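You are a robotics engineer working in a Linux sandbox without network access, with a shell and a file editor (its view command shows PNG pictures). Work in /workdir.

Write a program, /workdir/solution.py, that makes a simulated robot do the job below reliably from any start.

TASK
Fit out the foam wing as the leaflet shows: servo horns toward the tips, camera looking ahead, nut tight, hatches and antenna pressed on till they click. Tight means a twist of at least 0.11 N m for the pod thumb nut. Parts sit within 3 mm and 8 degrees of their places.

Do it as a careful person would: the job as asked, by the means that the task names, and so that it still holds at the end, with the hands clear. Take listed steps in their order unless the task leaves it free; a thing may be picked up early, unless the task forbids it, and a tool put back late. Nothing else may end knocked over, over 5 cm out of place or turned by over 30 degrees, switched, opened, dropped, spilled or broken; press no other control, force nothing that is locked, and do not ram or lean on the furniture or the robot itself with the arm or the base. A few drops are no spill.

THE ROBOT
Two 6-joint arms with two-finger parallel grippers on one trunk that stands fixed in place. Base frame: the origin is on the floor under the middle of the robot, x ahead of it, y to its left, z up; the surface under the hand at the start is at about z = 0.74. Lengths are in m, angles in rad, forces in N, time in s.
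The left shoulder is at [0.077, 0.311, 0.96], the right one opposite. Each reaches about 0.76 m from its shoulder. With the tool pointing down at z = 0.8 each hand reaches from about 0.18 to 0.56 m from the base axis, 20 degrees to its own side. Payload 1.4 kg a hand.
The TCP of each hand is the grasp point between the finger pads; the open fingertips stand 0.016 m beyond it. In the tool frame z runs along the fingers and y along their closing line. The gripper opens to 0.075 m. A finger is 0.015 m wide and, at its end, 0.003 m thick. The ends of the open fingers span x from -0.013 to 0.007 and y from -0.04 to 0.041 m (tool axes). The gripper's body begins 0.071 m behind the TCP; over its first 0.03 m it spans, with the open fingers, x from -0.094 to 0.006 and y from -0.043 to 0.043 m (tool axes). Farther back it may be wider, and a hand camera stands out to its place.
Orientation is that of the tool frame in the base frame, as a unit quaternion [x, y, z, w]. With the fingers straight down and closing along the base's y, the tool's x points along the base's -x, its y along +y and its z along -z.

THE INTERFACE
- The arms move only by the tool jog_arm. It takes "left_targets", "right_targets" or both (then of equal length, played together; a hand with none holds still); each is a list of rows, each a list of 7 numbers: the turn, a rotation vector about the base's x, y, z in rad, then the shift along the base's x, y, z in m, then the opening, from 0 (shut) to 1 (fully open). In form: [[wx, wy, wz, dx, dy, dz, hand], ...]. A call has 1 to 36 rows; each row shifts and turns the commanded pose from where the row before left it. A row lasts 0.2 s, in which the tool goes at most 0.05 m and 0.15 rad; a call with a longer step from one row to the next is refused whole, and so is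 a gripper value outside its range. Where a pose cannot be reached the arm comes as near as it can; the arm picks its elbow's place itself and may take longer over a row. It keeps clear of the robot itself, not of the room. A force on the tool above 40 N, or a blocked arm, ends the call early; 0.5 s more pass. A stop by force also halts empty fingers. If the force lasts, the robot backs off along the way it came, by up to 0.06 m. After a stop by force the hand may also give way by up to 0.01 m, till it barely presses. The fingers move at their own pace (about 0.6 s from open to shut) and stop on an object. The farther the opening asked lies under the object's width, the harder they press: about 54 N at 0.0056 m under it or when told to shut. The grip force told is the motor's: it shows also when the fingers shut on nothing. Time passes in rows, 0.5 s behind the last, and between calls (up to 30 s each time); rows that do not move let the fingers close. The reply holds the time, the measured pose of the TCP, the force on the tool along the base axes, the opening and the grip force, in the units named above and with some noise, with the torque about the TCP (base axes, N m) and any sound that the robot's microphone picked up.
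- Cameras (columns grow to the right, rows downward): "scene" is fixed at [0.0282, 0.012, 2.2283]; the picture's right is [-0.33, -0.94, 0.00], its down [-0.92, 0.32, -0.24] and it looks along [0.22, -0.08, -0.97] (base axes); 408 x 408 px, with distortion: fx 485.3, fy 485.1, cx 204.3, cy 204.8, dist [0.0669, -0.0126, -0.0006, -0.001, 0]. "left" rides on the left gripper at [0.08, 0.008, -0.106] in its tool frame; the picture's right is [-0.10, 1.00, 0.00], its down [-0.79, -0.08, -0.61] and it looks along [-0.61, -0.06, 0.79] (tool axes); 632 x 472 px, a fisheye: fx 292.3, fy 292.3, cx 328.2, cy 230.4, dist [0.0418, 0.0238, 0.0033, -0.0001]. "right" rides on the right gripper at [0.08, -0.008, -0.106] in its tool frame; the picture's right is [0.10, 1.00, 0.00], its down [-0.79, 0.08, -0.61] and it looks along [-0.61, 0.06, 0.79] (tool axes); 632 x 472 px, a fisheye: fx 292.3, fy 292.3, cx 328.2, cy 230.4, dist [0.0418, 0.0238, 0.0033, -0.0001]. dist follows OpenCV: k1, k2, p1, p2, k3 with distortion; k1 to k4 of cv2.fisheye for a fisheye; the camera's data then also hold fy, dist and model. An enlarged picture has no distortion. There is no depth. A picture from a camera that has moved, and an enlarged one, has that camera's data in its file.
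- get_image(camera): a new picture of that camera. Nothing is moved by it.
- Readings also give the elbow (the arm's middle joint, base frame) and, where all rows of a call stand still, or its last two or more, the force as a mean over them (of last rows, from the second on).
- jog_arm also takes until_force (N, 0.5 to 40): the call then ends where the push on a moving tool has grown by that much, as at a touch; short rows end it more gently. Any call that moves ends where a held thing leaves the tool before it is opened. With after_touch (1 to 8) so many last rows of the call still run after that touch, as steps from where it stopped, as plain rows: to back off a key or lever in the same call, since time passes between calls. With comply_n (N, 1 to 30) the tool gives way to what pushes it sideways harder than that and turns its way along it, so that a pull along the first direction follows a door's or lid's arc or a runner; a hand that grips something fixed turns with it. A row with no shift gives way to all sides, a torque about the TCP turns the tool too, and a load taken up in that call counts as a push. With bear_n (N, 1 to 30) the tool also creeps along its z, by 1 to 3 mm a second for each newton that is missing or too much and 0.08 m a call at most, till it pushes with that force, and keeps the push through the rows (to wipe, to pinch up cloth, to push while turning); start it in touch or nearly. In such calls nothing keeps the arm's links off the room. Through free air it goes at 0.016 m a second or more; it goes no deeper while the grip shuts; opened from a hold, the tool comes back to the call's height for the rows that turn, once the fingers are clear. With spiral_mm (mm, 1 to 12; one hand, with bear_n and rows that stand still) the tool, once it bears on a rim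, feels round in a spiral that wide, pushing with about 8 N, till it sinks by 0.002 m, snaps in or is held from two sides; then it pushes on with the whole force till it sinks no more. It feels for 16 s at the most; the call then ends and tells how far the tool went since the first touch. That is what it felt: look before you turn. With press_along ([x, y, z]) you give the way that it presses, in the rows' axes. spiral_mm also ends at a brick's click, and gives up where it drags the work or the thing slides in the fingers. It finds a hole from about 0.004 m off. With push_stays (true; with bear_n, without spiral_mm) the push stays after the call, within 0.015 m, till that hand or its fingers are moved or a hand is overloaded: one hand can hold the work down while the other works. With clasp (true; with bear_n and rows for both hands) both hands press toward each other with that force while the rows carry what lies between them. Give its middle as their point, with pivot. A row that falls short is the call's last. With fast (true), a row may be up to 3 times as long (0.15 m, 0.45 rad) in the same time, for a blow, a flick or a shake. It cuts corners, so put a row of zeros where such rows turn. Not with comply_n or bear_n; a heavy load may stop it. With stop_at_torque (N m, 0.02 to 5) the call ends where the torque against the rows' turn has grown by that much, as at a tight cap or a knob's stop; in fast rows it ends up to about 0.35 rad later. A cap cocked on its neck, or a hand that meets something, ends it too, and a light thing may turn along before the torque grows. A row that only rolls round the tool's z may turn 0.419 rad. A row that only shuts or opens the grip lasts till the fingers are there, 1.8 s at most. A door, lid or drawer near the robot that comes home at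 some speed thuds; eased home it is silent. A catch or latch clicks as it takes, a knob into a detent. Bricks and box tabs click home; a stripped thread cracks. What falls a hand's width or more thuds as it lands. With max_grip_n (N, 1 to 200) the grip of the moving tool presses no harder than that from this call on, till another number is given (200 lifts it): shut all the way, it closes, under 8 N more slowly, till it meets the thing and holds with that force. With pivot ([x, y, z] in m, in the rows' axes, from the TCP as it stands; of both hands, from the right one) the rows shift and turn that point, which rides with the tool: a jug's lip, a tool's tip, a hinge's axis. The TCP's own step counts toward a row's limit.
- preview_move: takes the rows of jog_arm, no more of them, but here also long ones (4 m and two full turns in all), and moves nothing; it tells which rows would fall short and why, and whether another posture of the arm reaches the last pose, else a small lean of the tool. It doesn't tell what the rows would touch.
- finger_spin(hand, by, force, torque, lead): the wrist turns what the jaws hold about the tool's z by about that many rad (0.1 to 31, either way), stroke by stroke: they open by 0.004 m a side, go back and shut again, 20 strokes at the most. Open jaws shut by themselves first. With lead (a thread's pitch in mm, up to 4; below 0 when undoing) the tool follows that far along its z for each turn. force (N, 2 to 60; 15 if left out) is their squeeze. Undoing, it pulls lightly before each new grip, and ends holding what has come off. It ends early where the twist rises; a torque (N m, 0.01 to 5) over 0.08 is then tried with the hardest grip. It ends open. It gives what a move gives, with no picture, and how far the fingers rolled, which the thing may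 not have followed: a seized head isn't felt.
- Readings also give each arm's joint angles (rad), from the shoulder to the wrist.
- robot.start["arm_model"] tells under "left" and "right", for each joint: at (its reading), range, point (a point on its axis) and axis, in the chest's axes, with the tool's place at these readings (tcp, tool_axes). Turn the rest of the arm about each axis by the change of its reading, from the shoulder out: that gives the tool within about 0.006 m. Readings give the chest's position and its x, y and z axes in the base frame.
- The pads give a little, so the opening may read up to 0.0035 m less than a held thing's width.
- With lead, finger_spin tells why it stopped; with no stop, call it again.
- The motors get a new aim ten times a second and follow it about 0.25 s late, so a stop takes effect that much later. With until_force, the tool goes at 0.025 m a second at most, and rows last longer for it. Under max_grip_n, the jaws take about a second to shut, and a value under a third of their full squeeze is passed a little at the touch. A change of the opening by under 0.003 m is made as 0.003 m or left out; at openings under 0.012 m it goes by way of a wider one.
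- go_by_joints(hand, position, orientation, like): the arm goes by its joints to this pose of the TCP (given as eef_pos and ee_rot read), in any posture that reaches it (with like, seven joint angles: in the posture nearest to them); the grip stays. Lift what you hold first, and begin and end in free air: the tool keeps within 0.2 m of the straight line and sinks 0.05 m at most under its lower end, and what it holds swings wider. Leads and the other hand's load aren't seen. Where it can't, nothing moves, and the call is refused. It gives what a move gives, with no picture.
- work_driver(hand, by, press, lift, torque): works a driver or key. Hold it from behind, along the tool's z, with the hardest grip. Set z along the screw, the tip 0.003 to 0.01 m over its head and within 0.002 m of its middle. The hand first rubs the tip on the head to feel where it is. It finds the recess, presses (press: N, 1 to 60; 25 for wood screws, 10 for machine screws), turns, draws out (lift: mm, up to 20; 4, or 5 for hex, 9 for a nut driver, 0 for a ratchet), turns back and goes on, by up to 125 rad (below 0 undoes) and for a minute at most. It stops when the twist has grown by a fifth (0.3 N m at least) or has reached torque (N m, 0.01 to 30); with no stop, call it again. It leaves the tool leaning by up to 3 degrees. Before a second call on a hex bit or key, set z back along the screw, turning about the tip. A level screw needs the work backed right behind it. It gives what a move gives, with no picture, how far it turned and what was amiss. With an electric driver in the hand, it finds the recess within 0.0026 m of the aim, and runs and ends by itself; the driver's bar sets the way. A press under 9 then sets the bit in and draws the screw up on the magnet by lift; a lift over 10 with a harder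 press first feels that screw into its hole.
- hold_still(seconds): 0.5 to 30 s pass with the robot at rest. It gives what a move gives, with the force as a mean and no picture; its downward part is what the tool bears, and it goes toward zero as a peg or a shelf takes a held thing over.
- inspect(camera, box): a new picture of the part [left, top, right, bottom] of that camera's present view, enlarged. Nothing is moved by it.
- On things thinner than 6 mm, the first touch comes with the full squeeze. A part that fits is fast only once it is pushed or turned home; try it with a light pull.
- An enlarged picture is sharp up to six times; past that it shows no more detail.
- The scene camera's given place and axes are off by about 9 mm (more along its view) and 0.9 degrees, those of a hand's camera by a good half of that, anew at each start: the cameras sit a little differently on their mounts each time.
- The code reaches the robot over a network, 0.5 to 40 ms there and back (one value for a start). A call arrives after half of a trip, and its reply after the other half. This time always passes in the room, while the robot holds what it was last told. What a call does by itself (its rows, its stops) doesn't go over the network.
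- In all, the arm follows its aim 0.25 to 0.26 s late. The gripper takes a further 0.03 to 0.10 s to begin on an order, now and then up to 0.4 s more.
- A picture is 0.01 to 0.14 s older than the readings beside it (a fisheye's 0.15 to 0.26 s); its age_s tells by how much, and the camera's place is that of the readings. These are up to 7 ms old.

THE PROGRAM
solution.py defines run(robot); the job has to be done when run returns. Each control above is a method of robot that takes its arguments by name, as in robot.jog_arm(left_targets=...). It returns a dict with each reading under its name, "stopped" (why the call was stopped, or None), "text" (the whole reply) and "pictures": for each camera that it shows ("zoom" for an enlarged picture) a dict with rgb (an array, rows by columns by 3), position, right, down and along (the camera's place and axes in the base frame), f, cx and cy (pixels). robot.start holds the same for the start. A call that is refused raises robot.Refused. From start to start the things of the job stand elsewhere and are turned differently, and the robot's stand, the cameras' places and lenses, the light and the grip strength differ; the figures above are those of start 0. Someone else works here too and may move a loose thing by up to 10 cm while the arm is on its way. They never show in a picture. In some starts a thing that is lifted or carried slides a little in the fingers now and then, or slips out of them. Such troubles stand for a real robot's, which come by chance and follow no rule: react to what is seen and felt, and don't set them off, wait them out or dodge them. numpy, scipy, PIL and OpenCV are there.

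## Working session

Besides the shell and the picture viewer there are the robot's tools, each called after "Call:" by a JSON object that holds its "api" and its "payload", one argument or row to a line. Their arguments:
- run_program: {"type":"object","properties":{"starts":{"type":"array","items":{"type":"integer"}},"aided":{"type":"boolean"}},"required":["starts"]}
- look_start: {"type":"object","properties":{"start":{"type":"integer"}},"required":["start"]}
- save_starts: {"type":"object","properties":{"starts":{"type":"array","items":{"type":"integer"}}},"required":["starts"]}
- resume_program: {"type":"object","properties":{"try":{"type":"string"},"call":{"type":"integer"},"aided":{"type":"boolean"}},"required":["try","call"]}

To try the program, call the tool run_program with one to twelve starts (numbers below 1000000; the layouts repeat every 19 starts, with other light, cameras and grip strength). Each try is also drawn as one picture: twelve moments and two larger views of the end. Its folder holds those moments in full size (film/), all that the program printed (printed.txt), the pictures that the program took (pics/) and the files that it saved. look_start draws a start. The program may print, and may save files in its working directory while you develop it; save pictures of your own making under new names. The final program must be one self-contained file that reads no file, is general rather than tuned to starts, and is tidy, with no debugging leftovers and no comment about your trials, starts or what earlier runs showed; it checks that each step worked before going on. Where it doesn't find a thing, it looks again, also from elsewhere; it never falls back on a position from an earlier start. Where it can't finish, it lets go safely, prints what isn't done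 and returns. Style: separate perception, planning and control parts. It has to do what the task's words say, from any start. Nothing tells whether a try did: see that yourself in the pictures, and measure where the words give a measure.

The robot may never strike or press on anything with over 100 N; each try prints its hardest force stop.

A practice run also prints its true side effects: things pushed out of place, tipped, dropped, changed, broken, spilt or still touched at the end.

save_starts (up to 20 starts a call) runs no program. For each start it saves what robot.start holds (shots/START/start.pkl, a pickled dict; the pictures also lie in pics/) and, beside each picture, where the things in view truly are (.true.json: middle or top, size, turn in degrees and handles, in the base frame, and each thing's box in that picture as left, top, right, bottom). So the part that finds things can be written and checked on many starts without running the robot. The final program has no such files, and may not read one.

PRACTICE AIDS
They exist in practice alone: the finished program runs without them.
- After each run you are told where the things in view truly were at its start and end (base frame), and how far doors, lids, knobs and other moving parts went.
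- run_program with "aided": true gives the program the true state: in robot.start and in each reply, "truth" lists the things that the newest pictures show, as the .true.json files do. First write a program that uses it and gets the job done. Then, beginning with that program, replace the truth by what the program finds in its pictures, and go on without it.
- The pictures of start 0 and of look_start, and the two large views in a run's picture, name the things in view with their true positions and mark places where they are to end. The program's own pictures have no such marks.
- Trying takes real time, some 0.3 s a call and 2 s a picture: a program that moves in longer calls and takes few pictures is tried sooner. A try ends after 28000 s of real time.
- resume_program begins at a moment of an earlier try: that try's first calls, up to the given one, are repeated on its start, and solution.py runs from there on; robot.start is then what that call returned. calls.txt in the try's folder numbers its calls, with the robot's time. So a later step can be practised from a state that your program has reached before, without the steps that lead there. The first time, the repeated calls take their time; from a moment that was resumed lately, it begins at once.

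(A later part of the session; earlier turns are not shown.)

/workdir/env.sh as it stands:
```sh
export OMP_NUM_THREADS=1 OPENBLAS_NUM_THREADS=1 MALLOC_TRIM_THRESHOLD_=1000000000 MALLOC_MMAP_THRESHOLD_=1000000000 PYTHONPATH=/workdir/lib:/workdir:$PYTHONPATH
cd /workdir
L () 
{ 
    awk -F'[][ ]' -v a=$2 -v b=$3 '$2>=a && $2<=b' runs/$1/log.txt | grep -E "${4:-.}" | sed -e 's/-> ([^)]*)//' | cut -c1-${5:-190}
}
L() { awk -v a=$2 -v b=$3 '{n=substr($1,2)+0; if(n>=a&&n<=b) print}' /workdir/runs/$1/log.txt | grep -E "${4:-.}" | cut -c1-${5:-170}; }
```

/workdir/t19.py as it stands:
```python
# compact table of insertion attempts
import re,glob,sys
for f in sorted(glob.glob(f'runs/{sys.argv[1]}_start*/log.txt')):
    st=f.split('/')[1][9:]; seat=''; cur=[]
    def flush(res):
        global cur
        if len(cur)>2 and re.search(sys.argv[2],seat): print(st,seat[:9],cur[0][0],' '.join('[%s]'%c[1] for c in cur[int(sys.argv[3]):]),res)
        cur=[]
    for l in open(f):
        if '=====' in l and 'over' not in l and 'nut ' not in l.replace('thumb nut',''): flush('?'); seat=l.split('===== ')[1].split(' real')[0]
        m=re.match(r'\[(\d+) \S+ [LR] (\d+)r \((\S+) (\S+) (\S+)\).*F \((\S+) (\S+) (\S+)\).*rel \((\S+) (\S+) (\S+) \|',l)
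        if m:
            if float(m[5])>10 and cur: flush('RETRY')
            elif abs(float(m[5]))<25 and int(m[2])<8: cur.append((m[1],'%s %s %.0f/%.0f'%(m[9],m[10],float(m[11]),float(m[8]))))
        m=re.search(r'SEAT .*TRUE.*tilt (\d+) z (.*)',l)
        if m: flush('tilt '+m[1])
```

```bash
cd /workdir; source env.sh; cat src/d_fit.py
```

```text
# ======================================================================================
# Perception: pictures, colours and the fit of a shape to the edges in a picture
# ======================================================================================

# Hue in degrees, its tolerance, and the usual saturation, in the measure of colour_features.
HUES = {"blue": (-116, 22, 0.75), "yellow": (82, 14, 1.0), "gold": (79, 16, 0.85), "green": (168, 24, 0.55),
        "red": (33, 14, 1.0), "crimson": (12, 14, 0.95), "purple": (-55, 25, 0.75), "teal": (-148, 20, 0.8),
        "orange": (62, 12, 1.0), "tray": (68, 30, 0.19), "table": (178, 25, 0.25)}
GLARE = 5.3     # above this log brightness, yellow bleaches


def colour_features(rgb):
    """Log brightness, saturation and hue of balanced colours."""
    logs = np.log(np.maximum(rgb, 0) + np.float32(10))
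    a = (logs[..., 0] - logs[..., 1]) * np.float32(0.7071)
    b = (logs[..., 0] + logs[..., 1] - 2 * logs[..., 2]) * np.float32(0.4082)
    return logs.mean(-1), np.hypot(a, b), np.degrees(np.arctan2(b, a))


def colour_lean(features, colour):
    """How much a colour leans toward the named one; a step of 1 is a clear difference."""
    brightness, saturation, hue = features
    if colour in HUES:
        centre, tolerance, usual = HUES[colour]
        match = np.exp(-0.5 * (wrap(hue - centre, 360) / (1.5 * tolerance)) ** 2)
        glare = 8 * np.maximum(brightness - GLARE, -0.15) if colour == "yellow" else 0
        return 4 * np.minimum(saturation / usual, 1.3) * match + glare
    if colour == "black":
        return -4 * brightness - 5 * saturation
    if colour == "hollow":
        return -7 * brightness
    if colour == "tan":
        return 3 * brightness
    if colour == "foam":
        return 2 * brightness - 6 * saturation
    return 4 * brightness - 8 * saturation


def ramp(values, zero, one):
    return np.clip((values - zero) / (one - zero), 0, 1)


def colour_match(features, colour):
    """From 0 to 1, how well a colour fits the named one."""
    brightness, saturation, hue = features
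    if colour in HUES:
        centre, tolerance, usual = HUES[colour]
        match = ramp(np.abs(wrap(hue - centre, 360)), 1.7 * tolerance, 0.9 * tolerance)
        bleached = 0.75 * ramp(brightness, GLARE, GLARE + 0.08) * ramp(np.abs(hue - 88), 16, 10) if colour == "yellow" else 0
        match = match * ramp(saturation / (1 - bleached), 0.3 * usual, 0.55 * usual)
        return match * ramp(saturation, 2.6 * usual, 1.8 * usual) if usual < 0.3 else match
    warm = ramp(np.abs(hue - 65), 45, 25)
    if colour == "black":
        return ramp(brightness, 4.7, 4.35) * ramp(saturation - 0.17 * warm, 0.2, 0.12)
    if colour == "tan":
        return ramp(brightness, 4.6, 5.0) * warm * ramp(saturation, 0.08, 0.15) * ramp(saturation, 0.55, 0.4)
    if colour == "foam":
        return ramp(brightness, 4.3, 4.7) * ramp(saturation, 0.17, 0.1)
    return ramp(brightness, 4.7, 5.0) * ramp(saturation + 0.04 * warm, 0.175, 0.115)


class Picture:
    """A picture with its lens.  Points are given in the camera's frame."""

    def __init__(self, data, balance=(1, 1, 1)):
        self.rgb = np.asarray(data["rgb"], np.float32) * np.asarray(balance, np.float32)
        self.focal = np.array([data["f"], data.get("fy", data["f"])], float)
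        self.centre = np.array([data["cx"], data["cy"]], float) - 0.5
        self.bend = np.r_[1, data["dist"]] if data.get("model") == "fisheye" else None
        self.size = np.array(self.rgb.shape[1::-1])
        self.blurred = {}

    def project(self, points):
        if self.bend is None:
            return points[..., :2] / np.maximum(points[..., 2:], 1e-3) * self.focal + self.centre
        off_axis = np.maximum(np.hypot(points[..., 0], points[..., 1]), 1e-9)
        angle = np.arctan2(off_axis, points[..., 2])
        scale = angle * np.polynomial.polynomial.polyval(angle ** 2, self.bend) / off_axis
        return points[..., :2] * scale[..., None] * self.focal + self.centre

    def rays(self, pixels):
        flat = (np.asarray(pixels, float) - self.centre) / self.focal
        if self.bend is None:
            return unit(np.concatenate([flat, np.ones_like(flat[..., :1])], -1))
        radius = np.maximum(np.linalg.norm(flat, axis=-1, keepdims=True), 1e-9)
        angle = radius
        for _ in range(8):
            angle = radius / np.polynomial.polynomial.polyval(angle ** 2, self.bend)
        return np.concatenate([flat / radius * np.sin(angle), np.cos(angle)], -1)

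    def holds(self, points, border=3):
        pixels = self.project(points)
        inside = np.all((pixels > border) & (pixels < self.size - 1 - border), -1)
        return inside & (points[..., 2] > 0.42 * np.linalg.norm(points, axis=-1))

    def pixel_size(self, points):
        """Millimetres that one pixel covers at these points."""
        distance = np.linalg.norm(points, axis=-1)
        return (distance if self.bend is not None else np.abs(points[..., 2]) ** 1.5 / distance ** 0.5) / self.focal[0]

    def sample(self, points, blur=0.7):
        blur = round(blur, 1)
        if blur not in self.blurred:
            self.blurred[blur] = cv2.GaussianBlur(self.rgb, (0, 0), blur)
        pixels = self.project(points).astype(np.float32).reshape(len(points), -1, 2)
        colours = cv2.remap(self.blurred[blur], pixels, None, cv2.INTER_LINEAR, borderMode=cv2.BORDER_REPLICATE)
        return colours.reshape(points.shape)


@dataclass
class Edges:
    """Edge points of a shape, each with the image edges that it may be."""
    index: np.ndarray       # which of the shape's edge points
    points: np.ndarray      # in the shape's frame
    planes: np.ndarray      # per candidate, the normal of the plane through the camera and the image edge
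    merit: np.ndarray       # per candidate, from 0 to 1
    sigma: np.ndarray
    weight: np.ndarray
    crease: np.ndarray


def find_edges(pictures, shape, frame, reach, blockers=(), choices=3):
    """Searches across the shape's visible edges, each in the sharpest picture that shows it.
    `frame` is the shape's pose in the camera's frame; blockers are (shape, pose, margin)."""
    eye = inv(frame)[:3, 3]
    local, along, normal, shows, crease = shape.contour(eye)
    points = apply(frame, local)
    sizes = np.array([np.where(picture.holds(points), picture.pixel_size(points), np.inf) for picture in pictures])
    index = np.flatnonzero(shows & np.isfinite(sizes.min(0)))
    probe = local[index] + 0.15 * normal[index] * (shape.owner[shape.edge[index]] >= 0)[:, None]
    hidden = shape.hides(eye, probe)
    hidden &= np.arange(len(shape.solids)) != shape.owner[shape.edge[index]][:, None]
    index = index[~hidden.any(1)]
    for other, other_frame, margin in blockers:
        back = inv(other_frame)
        index = index[~other.hides(back[:3, 3], apply(back, points[index]), margin, 0.5 + 2 * margin).any(1)]
    found = []
    for number, picture in enumerate(pictures):
        mine = index[sizes.argmin(0)[index] == number]
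        if not len(mine):
            continue
        pixel = sizes[number, mine]
        stride = np.maximum(pixel * 0.8, reach / 12)
        half = int(np.clip(np.ceil(reach / stride.min()), 3, 12)) + 3
        tangent, across = along[mine] @ frame[:3, :3].T, normal[mine] @ frame[:3, :3].T
        line = points[mine, None] + (np.arange(-half, half + 1) * stride[:, None])[..., None] * across[:, None]
        width = (0.33 * shape.length[mine])[:, None, None] * tangent[:, None]
        blur = max(0.7, 0.6 * float(np.median(stride / pixel)))
        profile = sum(picture.sample(line + side * width, blur) for side in (-1, 0, 1)) / 3
        slope = np.linalg.norm(profile[:, 2:] - profile[:, :-2], axis=-1)[:, 1:-1]
        features, lean = colour_features(profile), np.zeros(profile.shape[:2])
        colours = shape.colour[shape.edge[mine]]
        for colour in set(colours):
            lean[colours == colour] = colour_lean([f[colours == colour] for f in features], colour)
        fall = lean[:, 1:-5] - lean[:, 5:-1]
        before, strength, after = slope[:, :-2], slope[:, 1:-1], slope[:, 2:]
        merit = strength / (strength + 25) * ((strength >= before) & (strength > after) & (strength > 5))
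        merit *= np.where(crease[mine, None], 0.6, np.clip(fall, 0.02, 1))
        best = np.argsort(-merit, 1)[:, :choices]
        peak = 0.5 * (before - after) / np.minimum(before - 2 * strength + after, -1e-6)
        offset = (best + np.clip(np.take_along_axis(peak, best, 1), -0.5, 0.5) - (half - 3)) * stride[:, None]
        planes = unit(np.cross(tangent[:, None], points[mine, None] + offset[..., None] * across[:, None]))
        planes *= np.sign(dot(planes, across[:, None]))[..., None]
        edge = shape.edge[mine]
        slack = shape.slack[edge] + crease[mine] * (0.1 + 0.4 * shape.radius[edge])
        found.append((mine, local[mine], planes, np.take_along_axis(merit, best, 1),
                      np.hypot(slack, 0.5 * stride), np.minimum(shape.length[mine] / 3, 1), crease[mine]))
    return Edges(*(np.concatenate(column) for column in zip(*found))) if found else None


@dataclass
class Fit:
    frame: np.ndarray
    information: np.ndarray     # inverse covariance of a small step in the shape's own axes, from the edges alone
    support: float = 0.0        # share of the visible outline that lies on a fitting image edge
    seen: float = 0.0           # length of the visible outline
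    edges: Edges = None


def fit_shape(pictures, shape, guess, covariance, reaches, blockers=(), prior=None):
    """Moves the shape from `guess` onto the image edges.  `covariance` tells how far it may lie from
    the prior pose (the guess, if none is given), in the shape's own axes."""
    frame, prior, stiffness = guess, guess if prior is None else prior, np.linalg.inv(covariance)
    fit = Fit(guess, np.zeros((6, 6)))
    for reach in reaches:
        edges = find_edges(pictures, shape, frame, reach, blockers)
        if edges is None:
            return Fit(frame, np.zeros((6, 6)))
        for scale in reach * np.array([0.6, 0.45, 0.3, 0.2, 0.15, 0.1]):
            planes = edges.planes @ frame[:3, :3]
            miss = dot(edges.planes, apply(frame, edges.points)[:, None])
            width = np.hypot(scale, 1.5 * edges.sigma)[:, None]
            likely = edges.merit * np.exp(-0.5 * (miss / width) ** 2)
            likely /= likely.sum(1, keepdims=True) + 0.12
            weight = (likely * (edges.weight / (edges.sigma ** 2 + 0.1 * scale ** 2))[:, None]).ravel()
            rows = np.concatenate([planes, np.cross(edges.points[:, None], planes)], -1).reshape(-1, 6)
            information = 0.3 * (rows.T * weight) @ rows
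            pull = 0.3 * (rows.T * weight) @ miss.ravel() + stiffness @ as_step(inv(prior) @ frame)
            frame = frame @ from_step(-np.linalg.solve(information + stiffness, pull))
        length = shape.length[edges.index] * ~edges.crease
        fit = Fit(frame, information, likely.sum(1) @ length / max(length.sum(), 1e-6), length.sum(), edges)
    return fit
```

```bash
cd /workdir; source env.sh; cat show2.py | head -40; python3 show2.py 640 032_6:65z 032_8:71z 032_11:85z 032_1:51z; L 032_start1 45 130 "NOTE|SEAT|plan|=====" 160
```

```text
import sys,glob,cv2,numpy as np
import os; os.path.exists("/workdir/v/a.png") and os.remove("/workdir/v/a.png")
size=int(sys.argv[1]); ims=[]
for a in sys.argv[2:]:
    r,a=a.split(':'); run=f"/workdir/runs/{r.replace('_','_start')}"
    for a in a.split(','):
        n=a.rstrip('zf'); f=sorted(glob.glob(f'{run}/an/{int(n):04d}*.jpg'))[0]; im=cv2.imread(f); k=im.shape[1]//632
        tiles=[im[:,632*i:632*i+632] for i in range(k)]
        for t in (tiles[:1] if a[-1]=='z' else tiles[-1:] if a[-1]=='f' else tiles):
            t=cv2.resize(t,(size,size),interpolation=cv2.INTER_AREA); cv2.putText(t,r+':'+n,(3,14),0,0.5,(255,0,255)); ims.append(t)
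c=min(len(ims),1900//size); ims+=[ims[0]*0]*(-len(ims)%c)
cv2.imwrite('/workdir/v/a.png',np.vstack([np.hstack(ims[i:i+c]) for i in range(0,len(ims),c)]))
[51 74s] SEAT spar True out 14.3 0.81 (-1.6 1.1 7.8 | 3.4 -2.1 0.4) TRUE (21.1 3.7 21.0) yaw -180 tilt 3 z [10, 33]
[63 86s] SEAT spar True out 14.5 0.80 (-1.5 1.1 7.7 | 3.5 -2.0 0.4) TRUE (20.1 3.7 21.0) yaw 179 tilt 3 z [10, 33]
[75 99s] SEAT spar True out 14.6 0.79 (-1.5 1.0 7.8 | 3.5 -2.4 0.3) TRUE (20.1 3.7 21.0) yaw 179 tilt 3 z [10, 33]
[75 99s] plan 2.8s spar spar 10.0 left tilt 27 head -89 open 12 short 0.0 > left tilt 30 head -89 open 12 short 11.8 tip (0.0 -31.4 3.5) w 5.0
[79 110s] SEAT spar True out 22.8 0.83 (-0.3 -1.0 18.5 | 2.2 3.6 -0.1) TRUE (20.1 3.7 21.0) yaw 179 tilt 3 z [10, 33]
[86 118s] NOTE the fingers did not close on the spar
[87 120s] plan 1.7s spar spar 2.5 right tilt 4 head 91 open 14 short 0.0 > right tilt 0 head 91 open 12 short 13.5 tip (0.0 -1.0 5.6) w 5.0
[91 130s] SEAT spar True out 17.5 0.86 (-0.0 -0.4 8.7 | -4.6 -0.2 0.5) TRUE (20.1 3.7 21.0) yaw 179 tilt 3 z [10, 33]
[91 130s] plan 3.4s spar spar 7.7 right tilt 5 head 92 open 12 short 0.0 > right tilt 0 head 91 open 12 short 11.8 tip (0.0 -29.1 4.0) w 5.0
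[94 135s] SEAT spar True out 17.2 0.86 (0.2 -0.6 8.6 | -4.5 -2.2 0.4) TRUE (20.1 3.7 21.0) yaw 179 tilt 3 z [10, 33]
[100 142s] NOTE the fingers did not close on the spar
[101 144s] plan 3.4s spar spar 11.4 right tilt 26 head 92 open 12 short 0.0 > right tilt 30 head 91 open 12 short 11.8 tip (0.0 -31.4 3.5) w 5.0
[104 148s] SEAT spar True out 22.2 0.79 (0.1 -1.6 17.6 | -2.4 0.1 -0.0) TRUE (20.1 3.7 21.0) yaw 179 tilt 4 z [10, 33]
[110 155s] NOTE the fingers did not close on the spar
[111 156s] plan 1.3s spar spar 2.8 right tilt 17 head 92 open 14 short 0.0 > right tilt 15 head 92 open 12 short 13.5 tip (0.0 -0.5 4.2) w 5.0
[114 160s] SEAT spar True out 12.5 0.82 (0.4 0.8 9.0 | -1.8 -3.3 0.2) TRUE (20.1 3.7 21.0) yaw 179 tilt 4 z [10, 33]
[114 160s] plan 8.3s spar spar 15.4 left tilt 47 head -90 open 12 short 0.0 > left tilt 45 head -88 open 12 short 10.1 tip (0.0 53.9 3.4) w 5.0
[118 172s] SEAT spar True out 19.3 0.85 (0.2 -0.2 9.0 | 5.4 -1.5 -0.4) TRUE (20.1 3.7 21.0) yaw 179 tilt 4 z [10, 33]
[118 172s] plan 3.2s spar spar 7.6 right tilt 6 head 91 open 12 short 0.0 > right tilt 0 head 92 open 12 short 11.8 tip (0.0 27.1 4.0) w 5.0
[122 185s] SEAT spar True out 16.1 0.75 (0.7 -0.6 8.8 | 3.7 -6.2 -0.3) TRUE (20.1 3.7 21.0) yaw 179 tilt 4 z [10, 33]
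[122 185s] plan 12.2s spar spar 15.5 right tilt 49 head 94 open 14 short 0.0 > right tilt 45 head 92 open 12 short 10.1 tip (0.0 53.9 3.4) w 5.0
[125 192s] SEAT spar True out 17.8 0.76 (-0.4 -0.6 14.9 | -1.5 -0.5 -0.3) TRUE (20.1 3.7 21.0) yaw 179 tilt 4 z [10, 33]
```

View /workdir/v/a.png

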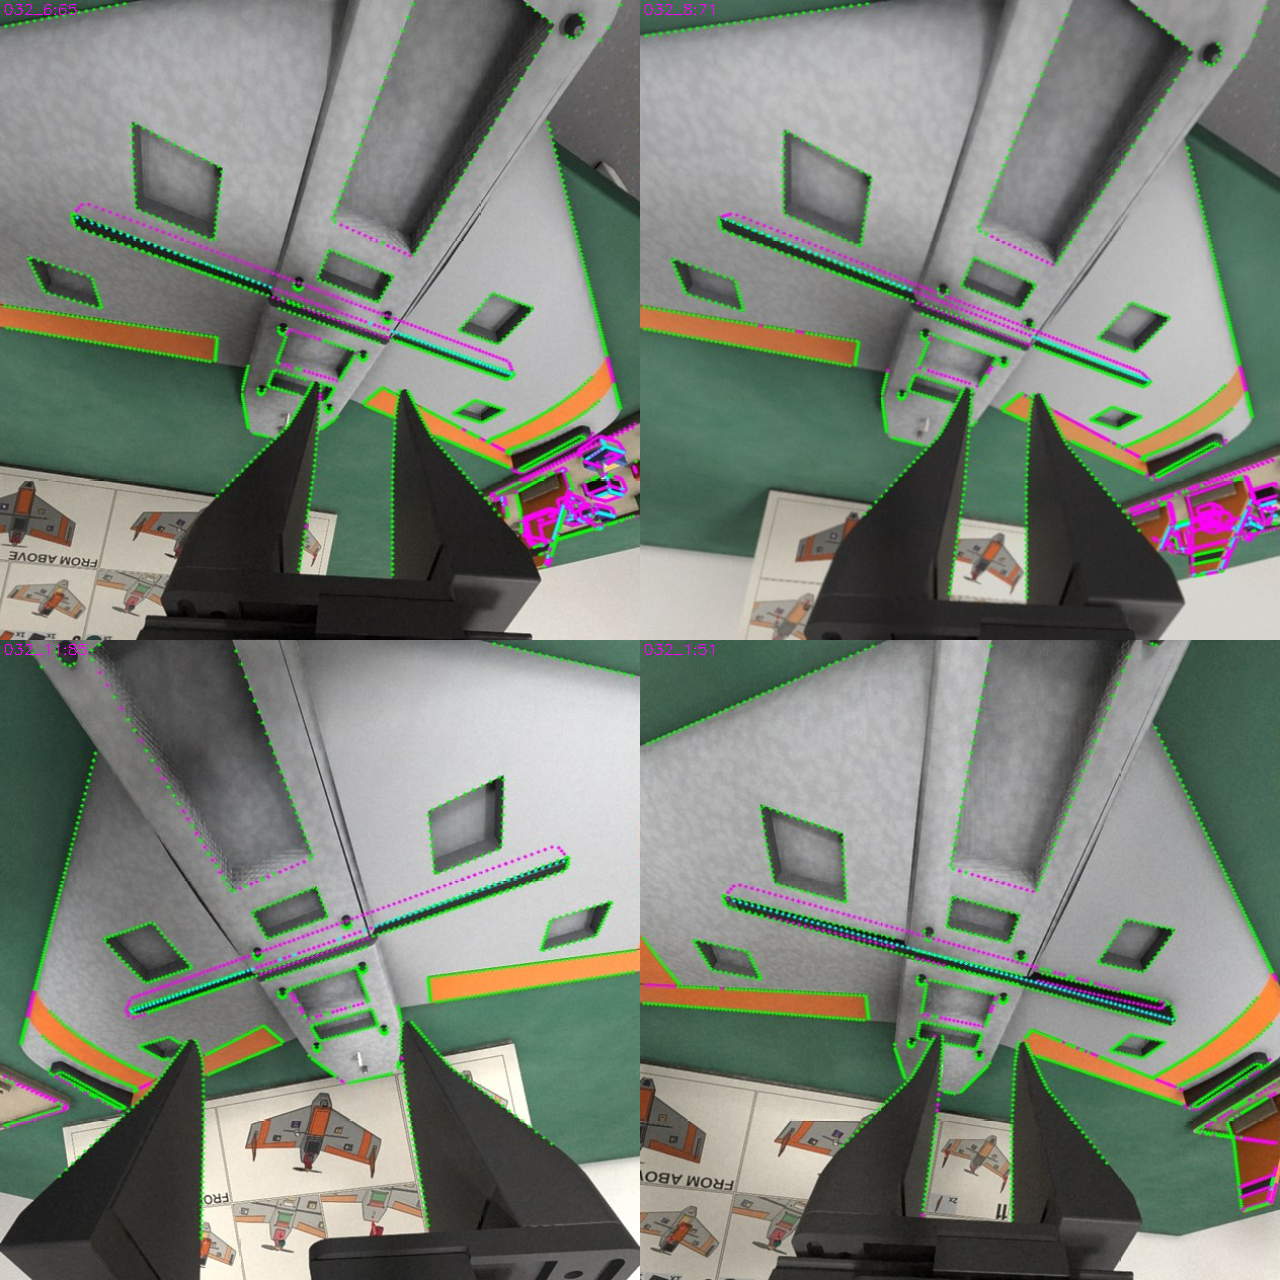

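```bash
cd /workdir; source env.sh; L 032_start1 30 50 . 175 | grep -v "look\b" | head -24; echo; L 032_start0 0 400 "NOTE|SEAT|plan|=====" 160 | head -30
```

```text
[30 48s] watch True (0.9 -0.0 0.7 | -0.0 0.8 -0.0)
[31 53s] L 13r (16.7 461.9 8.5) -> (261.7 503.5 961.2) F (-0.7 -0.3 -0.4) w75.1    
[32 54s] R 4r (-0.9 -2.6 -10.5) -> (391.6 -65.4 804.5) F (0.7 0.5 0.1) w3.7  rel (1.9 -3.6 31.8 | -3.0 -0.5 -0.2)  
[35 57s] R 4r (-0.7 -0.1 -9.8) -> (390.3 -68.0 793.5) F (0.0 -0.7 -0.6) w3.7  rel (-0.9 -5.7 21.1 | -3.0 -0.1 0.1)  
[36 58s] R 2r (0.9 1.8 -3.0) -> (391.4 -66.2 790.9) F (-0.2 -0.4 -0.9) w3.7  rel (0.2 -3.9 18.4 | -3.0 0.2 0.1)  
[37 58s] R 2r (-0.2 -0.0 -3.0) -> (391.7 -65.8 789.6) F (0.2 0.0 0.2) w3.7  rel (0.5 -3.6 17.1 | -2.8 0.2 0.1)  
[38 60s] R 2r (-0.5 -0.3 -3.0) -> (391.3 -66.2 786.2) F (-0.5 0.6 -0.2) w3.7  rel (0.1 -4.0 13.7 | -3.1 0.1 0.1)  
[39 60s] R 2r (-0.1 -0.0 -1.7) -> (391.0 -66.0 785.6) F (-0.2 0.1 -0.6) w3.7  rel (-0.2 -3.8 13.1 | -3.1 -0.1 0.3)  
[40 62s] R 4r (-0.2 5.8 -0.1) -> (390.8 -62.6 784.1) F (1.5 0.0 0.0) w3.7  rel (-0.4 -0.5 11.7 | -3.3 0.3 0.0)  
[41 63s] R 4r (-0.2 2.4 1.4) -> (390.5 -61.6 783.9) F (0.3 0.1 0.5) w3.7  rel (-0.6 0.5 11.5 | -3.2 0.0 -0.1)  
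[42 64s] R 4r (-0.0 1.4 1.5) -> (390.3 -61.5 784.2) F (-0.3 -0.9 0.2) w3.7  rel (-0.8 0.6 11.8 | -3.3 0.0 -0.1)  
[43 66s] R 4r (0.0 0.4 2.3) -> (390.6 -58.7 785.9) F (1.0 0.0 -0.3) w3.7  rel (-0.3 3.6 13.5 | -2.8 0.1 -0.1)  
[44 67s] R 2r (-0.0 0.1 -4.0) -> (390.8 -58.3 785.7) F (-0.1 -0.2 0.0) w3.7  rel (-0.1 4.0 13.2 | -2.8 -0.0 -0.1)  
[45 68s] R 2r (-0.3 -0.3 -3.8) -> (391.0 -57.9 783.8) F (-0.6 0.2 1.0) w3.7  rel (0.2 4.4 11.3 | -2.7 -0.1 -0.1)  
[46 69s] R 2r (-0.5 -0.7 -1.9) -> (391.3 -57.5 783.8) F (0.2 0.6 0.7) w3.7  rel (0.6 4.8 11.3 | -2.8 -0.4 -0.2)  
[47 70s] R 1r (0.0 0.0 0.0) -> (391.2 -57.4 783.4) F (-0.6 -0.3 -0.2) w29.9    
[48 71s] R 4r (1.3 -0.1 45.2) -> (390.1 -59.1 818.5) F (0.0 0.4 -0.7) w29.9    
[49 74s] R 11r (-10.0 -0.9 14.4) -> (380.1 -58.2 835.0) F (0.8 1.1 -0.7) w29.9    

[16 25s] ===== spar real 72s cpu 16s mem 245
[16 25s] plan 3.1s spar spar 2.4 right tilt 0 head -3 open 14 short 0.0 > right tilt 0 head 91 open 12 short 13.5 tip (0.0 -1.0 5.6) w 5.0
[27 43s] ===== over spar real 122s cpu 20s mem 245
[31 54s] NOTE the spar cannot be put in as it is held
[39 64s] plan 2.5s spar spar 3.7 right tilt 15 head 45 open 14 short 0.0 > right tilt 15 head -89 open 12 short 13.5 tip (0.0 -0.5 4.2) w 5.0
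[42 66s] plan 3.3s spar spar 5.0 left tilt 39 head -142 open 12 short 0.0 > left tilt 30 head -89 open 12 short 13.5 tip (0.0 -1.8 4.9) w 5.0
[50 86s] NOTE the fingers did not close on the spar
[51 87s] plan 3.5s spar spar 8.2 left tilt 46 head -144 open 14 short 0.0 > left tilt 30 head -89 open 12 short 13.5 tip (0.0 -1.8 4.9) w 5.0
[55 95s] plan 1.6s spar spar 3.6 right tilt 15 head 45 open 14 short 0.0 > right tilt 15 head -89 open 12 short 13.5 tip (0.0 -0.5 4.2) w 5.0
[59 105s] plan 3.1s spar spar 5.9 right tilt 26 head 46 open 14 short 0.0 > right tilt 0 head 91 open 12 short 13.5 tip (0.0 -1.0 5.6) w 5.0
[62 111s] plan 1.5s spar spar 3.7 right tilt 15 head 46 open 14 short 0.0 > right tilt 15 head -89 open 12 short 13.5 tip (0.0 -0.5 4.2) w 5.0
[65 116s] plan 5.0s spar spar 7.5 left tilt 40 head -142 open 12 short 0.0 > left tilt 30 head -89 open 12 short 13.5 tip (0.0 -1.8 4.9) w 5.0
[69 130s] plan 7.2s spar table inf
[69 130s] NOTE there is no way to take the spar
[76 154s] plan 4.4s spar spar 4.9 left tilt 39 head -11 open 14 short 0.0 > left tilt 30 head -90 open 12 short 13.5 tip (0.0 -1.8 4.9) w 5.0
[84 172s] NOTE the fingers did not close on the spar
[84 172s] ===== motor driver real 395s cpu 69s mem 245
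[85 173s] plan 2.4s motor driver motor driver 2.7 right tilt 30 head 86 open 24 short 0.0 > right tilt 30 head 90 open 19 short 4.5 tip (0.0 1.5 8.0) w 15.0
[111 206s] SEAT motor driver True out 0.5 0.85 (0.0 0.0 0.5 | -0.1 0.1 -0.4) TRUE (75.0 -0.5 26.0) yaw -1 tilt 0 z [19, 34]
[111 206s] ===== video transmitter real 498s cpu 75s mem 245
[111 206s] plan 3.0s video transmitter video transmitter 3.7 left tilt 30 head -94 open 37 short 0.0 > left tilt 30 head -89 open 32 short 8.8 tip (0.0 -2.4 6.2
[141 246s] SEAT video transmitter True out 0.5 0.61 (0.4 -0.1 0.4 | -0.3 0.3 0.0) TRUE (-10.5 -72.6 24.0) yaw 0 tilt 0 z [13, 35]
[141 246s] ===== satellite receiver real 611s cpu 85s mem 249
[141 246s] plan 1.4s satellite receiver satellite receiver 1.7 left tilt 0 head -4 open 33 short 0.0 > left tilt 0 head -89 open 28 short 6.0 tip (0.0 3.6 7.2) 
[164 275s] SEAT satellite receiver True out -0.3 0.83 (0.6 -0.3 -0.4 | 0.3 -0.2 -0.3) TRUE (-10.8 71.2 22.0) yaw -90 tilt 0 z [13, 30]
[164 275s] ===== antenna real 693s cpu 90s mem 249
[164 275s] plan 8.7s antenna table 5.6 right tilt 42 head -86 open 27 short 0.0 > right tilt 45 head 45 open 22 short 0.0 tip (-1.8 0.0 36.3) w 17.6
[184 310s] plan 0.1s antenna antenna 0.3 right tilt 0 head 15 open 27 short 0.0 > right tilt 0 head 1 open 22 short 0.0 tip (-1.0 0.0 27.2) w 17.6
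[195 328s] NOTE the antenna slipped out of the fingers
[239 446s] NOTE the antenna is not to be found
```

```bash
cd /workdir; source env.sh; python3 t19.py 032 'spar' 0 | cut -c1-230 | head -50
```

```text
1 spar 32 [1.9 -3.6 32/0] [-0.9 -5.7 21/-1] [0.2 -3.9 18/-1] [0.5 -3.6 17/0] [0.1 -4.0 14/-0] [-0.2 -3.8 13/-1] [-0.4 -0.5 12/0] [-0.6 0.5 12/0] [-0.8 0.6 12/0] [-0.3 3.6 14/-0] [-0.1 4.0 13/0] [0.2 4.4 11/1] [0.6 4.8 11/1] tilt 3
1 spar 143 [-0.0 -3.3 29/0] [0.6 -5.1 22/0] [1.0 -2.8 20/1] [0.5 -3.0 18/-0] [-0.3 -4.2 15/0] [-0.4 -3.6 12/0] [-0.4 0.2 10/-0] [-0.6 0.8 12/-1] [-1.4 1.6 12/0] [0.4 2.8 12/-0] [-0.2 3.0 6/0] [0.1 3.2 2/1] [0.4 3.1 1/1] tilt 0
10 spar 50 [0.1 -4.6 29/-1] [-0.9 -3.7 22/0] [-0.0 -3.5 20/-0] [0.6 -2.7 18/-0] [0.3 -3.5 15/0] [-0.3 -3.3 13/0] [-1.0 -0.6 12/2] [-0.7 -0.2 12/0] [-0.4 2.0 13/-1] [-0.5 2.0 13/-0] [-0.5 2.4 13/1] [0.0 2.9 11/2] [0.6 2.0 11/2] til
11 spar 66 [0.9 -6.3 30/-0] [0.6 -5.3 24/1] [-0.1 -2.6 21/-0] [-0.2 -3.2 19/1] [0.2 -3.8 19/0] [-0.3 -3.7 14/0] [-0.1 -3.7 12/-0] [-1.0 -1.8 12/1] [-1.1 1.4 12/-0] [-0.9 2.0 12/1] [-0.7 2.8 12/1] [0.2 2.6 11/2] tilt 0
13 spar 32 [0.4 -5.8 30/1] [-0.4 -5.3 21/-0] [-0.3 -3.7 17/-1] [0.7 -3.1 17/-2] [-0.2 -3.8 14/0] [-0.5 -5.0 11/0] [-0.0 1.5 13/-1] [0.4 2.0 13/0] [0.5 2.9 10/0] tilt 0
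2 spar 45 [-0.4 -5.8 26/-0] [-0.1 -5.4 23/-1] [-0.3 -2.9 19/-0] [0.4 -3.7 18/0] [-1.2 -4.0 13/-0] [-2.1 0.7 14/-0] [-0.3 0.9 14/-0] [-0.3 1.8 13/1] [0.2 1.4 12/2] [0.3 1.0 11/3] tilt 0
3 spar 52 [-0.1 -4.8 28/0] [-0.2 -4.1 23/-0] [0.4 -4.5 20/-0] [0.0 -3.6 16/-2] [0.3 -3.7 14/0] [0.1 -4.5 12/0] [0.1 0.2 12/-0] [0.4 1.2 12/1] [0.3 1.5 13/0] [0.7 2.3 10/2] [0.9 2.3 10/0] [1.0 1.4 9/1] [0.7 2.3 9/4] tilt 0
4 spar 49 [1.3 -4.2 30/0] [0.9 -2.9 24/-1] [-0.7 -4.1 20/-0] [-0.8 -4.9 17/0] [-0.5 -3.5 12/-0] [0.4 0.3 15/1] [1.0 2.5 15/0] [1.2 4.5 14/-1] [1.0 5.3 13/4] [1.4 4.9 13/2] RETRY
4 spar 64 [1.5 0.8 40/-2] [0.0 3.1 31/-0] [0.1 4.0 20/0] [0.5 4.8 19/-0] [1.1 4.0 18/-1] [-0.1 4.3 16/1] [-0.7 4.0 12/0] [0.2 0.7 11/-1] [-0.3 -2.7 11/-0] [-1.1 -4.3 13/-1] [-1.5 -4.6 11/-0] [-1.2 -4.7 11/3] tilt 0
5 spar 47 [-0.4 -3.0 31/-0] [-0.6 -4.9 23/0] [-0.0 -4.8 19/0] [0.1 -3.5 15/0] [-0.1 -3.4 12/-1] [-0.2 0.8 14/-0] [-0.1 0.8 13/-0] [0.5 1.1 12/-0] [0.5 1.4 10/1] tilt 0
6 spar 48 [-0.6 -6.0 29/-0] [0.1 -3.6 24/1] [0.1 -4.2 22/-1] [-0.3 -4.2 18/0] [0.9 -3.9 17/1] [-0.4 -4.2 12/1] [-0.6 0.7 13/0] [-0.6 0.8 14/0] [-0.2 1.3 14/2] [-0.2 1.5 12/2] [-0.5 1.2 9/3] tilt 0
8 spar 53 [0.4 -5.4 28/-0] [1.4 -4.3 24/-0] [0.3 -3.5 21/0] [-0.6 -3.4 19/-1] [-0.6 -3.8 16/-1] [-0.0 -3.5 13/0] [-0.7 -1.1 13/2] [-0.2 0.4 13/2] [0.1 1.6 13/1] [-0.0 2.0 13/-0] [0.6 2.3 12/3] [1.7 1.9 11/3] tilt 0
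9 spar 32 [0.5 -3.2 31/-1] [1.2 -3.1 23/-0] [-0.7 -4.4 20/-0] [-0.6 -3.6 16/-0] [-0.2 -4.6 14/1] [0.3 -3.8 13/0] [0.1 -0.7 11/1] [-0.2 0.5 11/1] [-0.5 2.6 12/-0] [-0.6 2.5 13/-0] [-0.2 3.1 12/1] [0.2 2.9 11/1] [0.3 3.1 11/1] tilt 
```

```bash
cd /workdir; source env.sh; L 032_start0 24 51 . 190 | grep -v "^.*look " | head -40; python3 show2.py 600 032_0:28z,30z,41z,44z,49z,54z 2>&1 | tail -1; ls runs/032_start0/an | head -30 | tr '\n' ' '
```

```text
[24 40s] R 4r (-0.1 0.0 45.4) -> (398.5 -394.9 805.6) F (0.6 -0.5 -0.3) w3.8    
[25 43s] R 14r (5.9 290.5 6.5) -> (405.5 -114.7 814.9) F (0.8 0.6 0.0) w3.8  rel (0.6 -1.0 42.8 | 0.5 -0.1 -0.5)  
[27 43s] ===== over spar real 122s cpu 20s mem 245
[28 48s] L 13r (24.4 -478.2 -24.7) -> (286.4 19.3 938.6) F (-0.2 0.6 0.1) w74.9    
[30 48s] watch True (4.1 0.0 -3.2 | 0.0 0.6 0.0)
[31 54s] L 13r (-21.7 478.8 26.7) -> (261.3 503.5 961.8) F (0.3 1.2 0.7) w74.9    
[31 54s] NOTE the spar cannot be put in as it is held
[32 57s] R 8r (-124.9 106.0 -24.5) -> (282.9 -2.9 790.3) F (-0.5 0.2 -0.5) w3.8    
[35 59s] R 2r (-2.1 0.5 -17.9) -> (282.8 -3.0 770.1) F (-1.1 -0.9 -0.2) w3.8    
[36 60s] R 3r (-1.3 0.2 -8.7) -> (282.8 -2.7 761.8) F (-0.7 -1.4 1.4) w3.8    
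[37 61s] R 3r (-1.3 -0.1 -4.0) -> (282.1 -0.4 761.4) F (0.5 -0.3 2.8) w3.8    
[38 62s] R 1r (0.0 0.0 0.0) -> (280.8 -2.5 757.7) F (0.4 0.4 0.8) w29.8    
[39 64s] R 4r (-1.4 1.1 45.4) -> (277.4 -4.2 797.2) F (0.6 -0.6 0.8) w29.8    
[39 64s] plan 2.5s spar spar 3.7 right tilt 15 head 45 open 14 short 0.0 > right tilt 15 head -89 open 12 short 13.5 tip (0.0 -0.5 4.2) w 5.0
[40 66s] R 2r (8.0 4.3 19.4) -> (285.2 4.6 821.7) F (0.3 -1.1 0.4) w13.8    
[42 66s] locate 1.2s spar True 0.53 (-7.1 -5.8 2.8 | -0.1 27.0 0.3) up 0.89 oriented True
[42 66s] plan 3.3s spar spar 5.0 left tilt 39 head -142 open 12 short 0.0 > left tilt 30 head -89 open 12 short 13.5 tip (0.0 -1.8 4.9) w 5.0
[43 74s] R 14r (-22.8 -516.6 141.3) -> (265.0 -507.1 959.4) F (-1.0 1.7 -0.3) w13.8    
[44 80s] L 25r (19.2 -471.0 -153.8) -> (282.0 33.5 809.0) F (0.8 -0.1 0.2) w12.2    
[46 80s] locate 1.4s spar True 0.55 (-1.1 1.9 6.8 | -0.2 9.3 0.3) up 0.81 oriented True
[47 83s] L 2r (-7.6 -17.0 -31.0) -> (278.4 16.2 779.7) F (0.6 0.3 0.5) w12.2    
[48 84s] L 2r (2.5 -2.2 -8.6) -> (278.6 16.2 769.1) F (0.0 -0.5 0.1) w12.2    
[49 85s] L 2r (4.9 -4.6 -2.8) -> (283.7 12.3 767.0) F (0.7 0.4 0.4) w12.2    
[50 86s] L 1r (0.0 0.0 0.0) -> (285.0 11.2 768.2) F (-0.1 0.4 0.2) w0.0    
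[50 86s] NOTE the fingers did not close on the spar
[51 87s] L 4r (0.1 -0.1 50.7) -> (283.4 12.3 814.3) F (0.2 -0.5 -0.4) w0.0    
[51 87s] plan 3.5s spar spar 8.2 left tilt 46 head -144 open 14 short 0.0 > left tilt 30 head -89 open 12 short 13.5 tip (0.0 -1.8 4.9) w 5.0
IndexError: list index out of range
0004.jpg 0008.jpg 0012.jpg 0016.jpg 0019.jpg 0027.jpg 0030.jpg 0034.jpg 0042.jpg 0046.jpg 0054.jpg 0059.jpg 0062.jpg 0065.jpg 0069.jpg 0073.jpg 0076.jpg 0080.jpg 0089.jpg 0097.jpg 0100.jpg 0107.jpg 0111.jpg 0115.jpg 0125.jpg 0128.jpg 0137.jpg 0141.jpg 0144.jpg 0152.jpg 
```

```bash
cd /workdir; source env.sh; python3 show2.py 632 032_0:27z,30z,42z,46z; grep -n "def leaving" -A52 src/i_plan.py
```

```text
289:    def leaving(self, part, width, frame, obstacles, seat=None):
290-        """The (cost, hold) with which a part, as it is now held, can be left in a pose."""
291-        family = Grasps(inv(part.frame)[None], np.zeros(1), width)
292-        costs, holds = Site(self, part.bearer, part.kind, [family], frame, obstacles, False, seat, -0.5).rate(0)
293-        return costs[0], holds[0]
294-
295-    def corner_for(self, hold, seat, corner):
296-        """The corner of a seat to dip into: the given one, unless the arm cannot lean that way."""
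297-        def margin(corner):
298-            step = np.r_[2 * corner, seat.rim - hold.short, way_in(seat, corner)[0]]
299-            tool = leaned(hold.frame[:3, 3], self.scene.wing, step) @ hold.tool
300-            return min(self.calibration.margin(hold.hand, tool), 0.1)
301-
302-        return max(corner * np.array([(1, 1), (-1, -1), (1, -1), (-1, 1)]), key=margin)
303-
304-    def widest(self, part, hold):
305-        """How wide the fingers can open to leave a part."""
306-        sweep, kinematics = raised(hold.tool, RAISES, way_out(hold.tool)), self.calibration.kinematics[hold.hand]
307-        openings = np.minimum(hold.opening + np.array([18, 10, 4, 0]), FULL_OPENING)
308-        rooms = [self.obstacles(part).room_for_arm(kinematics, sweep, opening, 4).min() for opening in openings]
309-        return next(opening for opening, room in zip(openings, rooms) if room > min(2.5, rooms[-1] - 0.3))
310-
311-    def free_sockets(self):
312-        return [seat for seat in SEATS if seat.kind == "fin" and self.scene.occupant(seat) is None]
313-
314-    def socket_for(self, part, width):
315-        """A free socket in which a fin, which does not stand by itself, can be left as it is now held; or None."""
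316-        costs = [(self.leaving(part, width, self.scene.wing @ seat.frame, self.obstacles(), seat)[0], seat)
317-                 for seat in self.free_sockets() if part.name == "fin"]
318-        return min((pair for pair in costs if pair[0] < 7), key=lambda pair: pair[0], default=(0, None))[1]
319-
320-    def put_aside(self, part, width):
321-        """A hold with which a part, as it is now held, can be set down somewhere; or None."""
322-        obstacles = self.obstacles()
323-        stops = self.table_stops(part, obstacles, 3) + ([] if part.taken_from is None else [(part.taken_from, 0.6)])
324-        for spot, angle in itertools.product(self.free_spots(part, obstacles, 3), range(0, 360, 45)):
325-            frame = turn(Z, angle * DEG) @ DOWNWARD @ part.frame        # on a corner, to fall over as it will
326-            lowest = min(apply(frame, part.kind.shape.corners)[:, 2].min(), -TIP)
327-            stops.append((shift(*(spot - apply(frame, part.kind.centre))[:2], spot[2] - lowest) @ frame, 3))
328-        choices = [self.leaving(part, width, frame, obstacles) + (extra,) for frame, extra in stops]
329-        return min(choices, key=lambda choice: choice[0] + 3 * choice[2], default=(0, None))[1]
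330-
331-    def table_stops(self, part, obstacles, count):
332-        """Poses in which a part can be set down, each with a cost."""
333-        kind = part.kind
334-        stops = [(kind.resting(down, angle * DEG, *spot), 0 if down[2] < -0.99 else 0.5, spot[2])
335-                 for spot in self.free_spots(part, obstacles, count) for down in kind.rests[part.name == "fin":]
336-                 for angle in np.arange(0, 360 / (kind.turns if abs(down[2]) > 0.99 else 1), 22.5)]
337-        return [(frame, cost) for frame, cost, floor in stops
338-                if obstacles.room(apply(frame, kind.shape.skin) * (1, 1, 0) + (floor + 6) * Z, 0, 5) > 4.9]
339-
340-    def free_spots(self, part, obstacles, count):
341-        """Free places between the trays where both arms reach well, and places in the trays.  What
```

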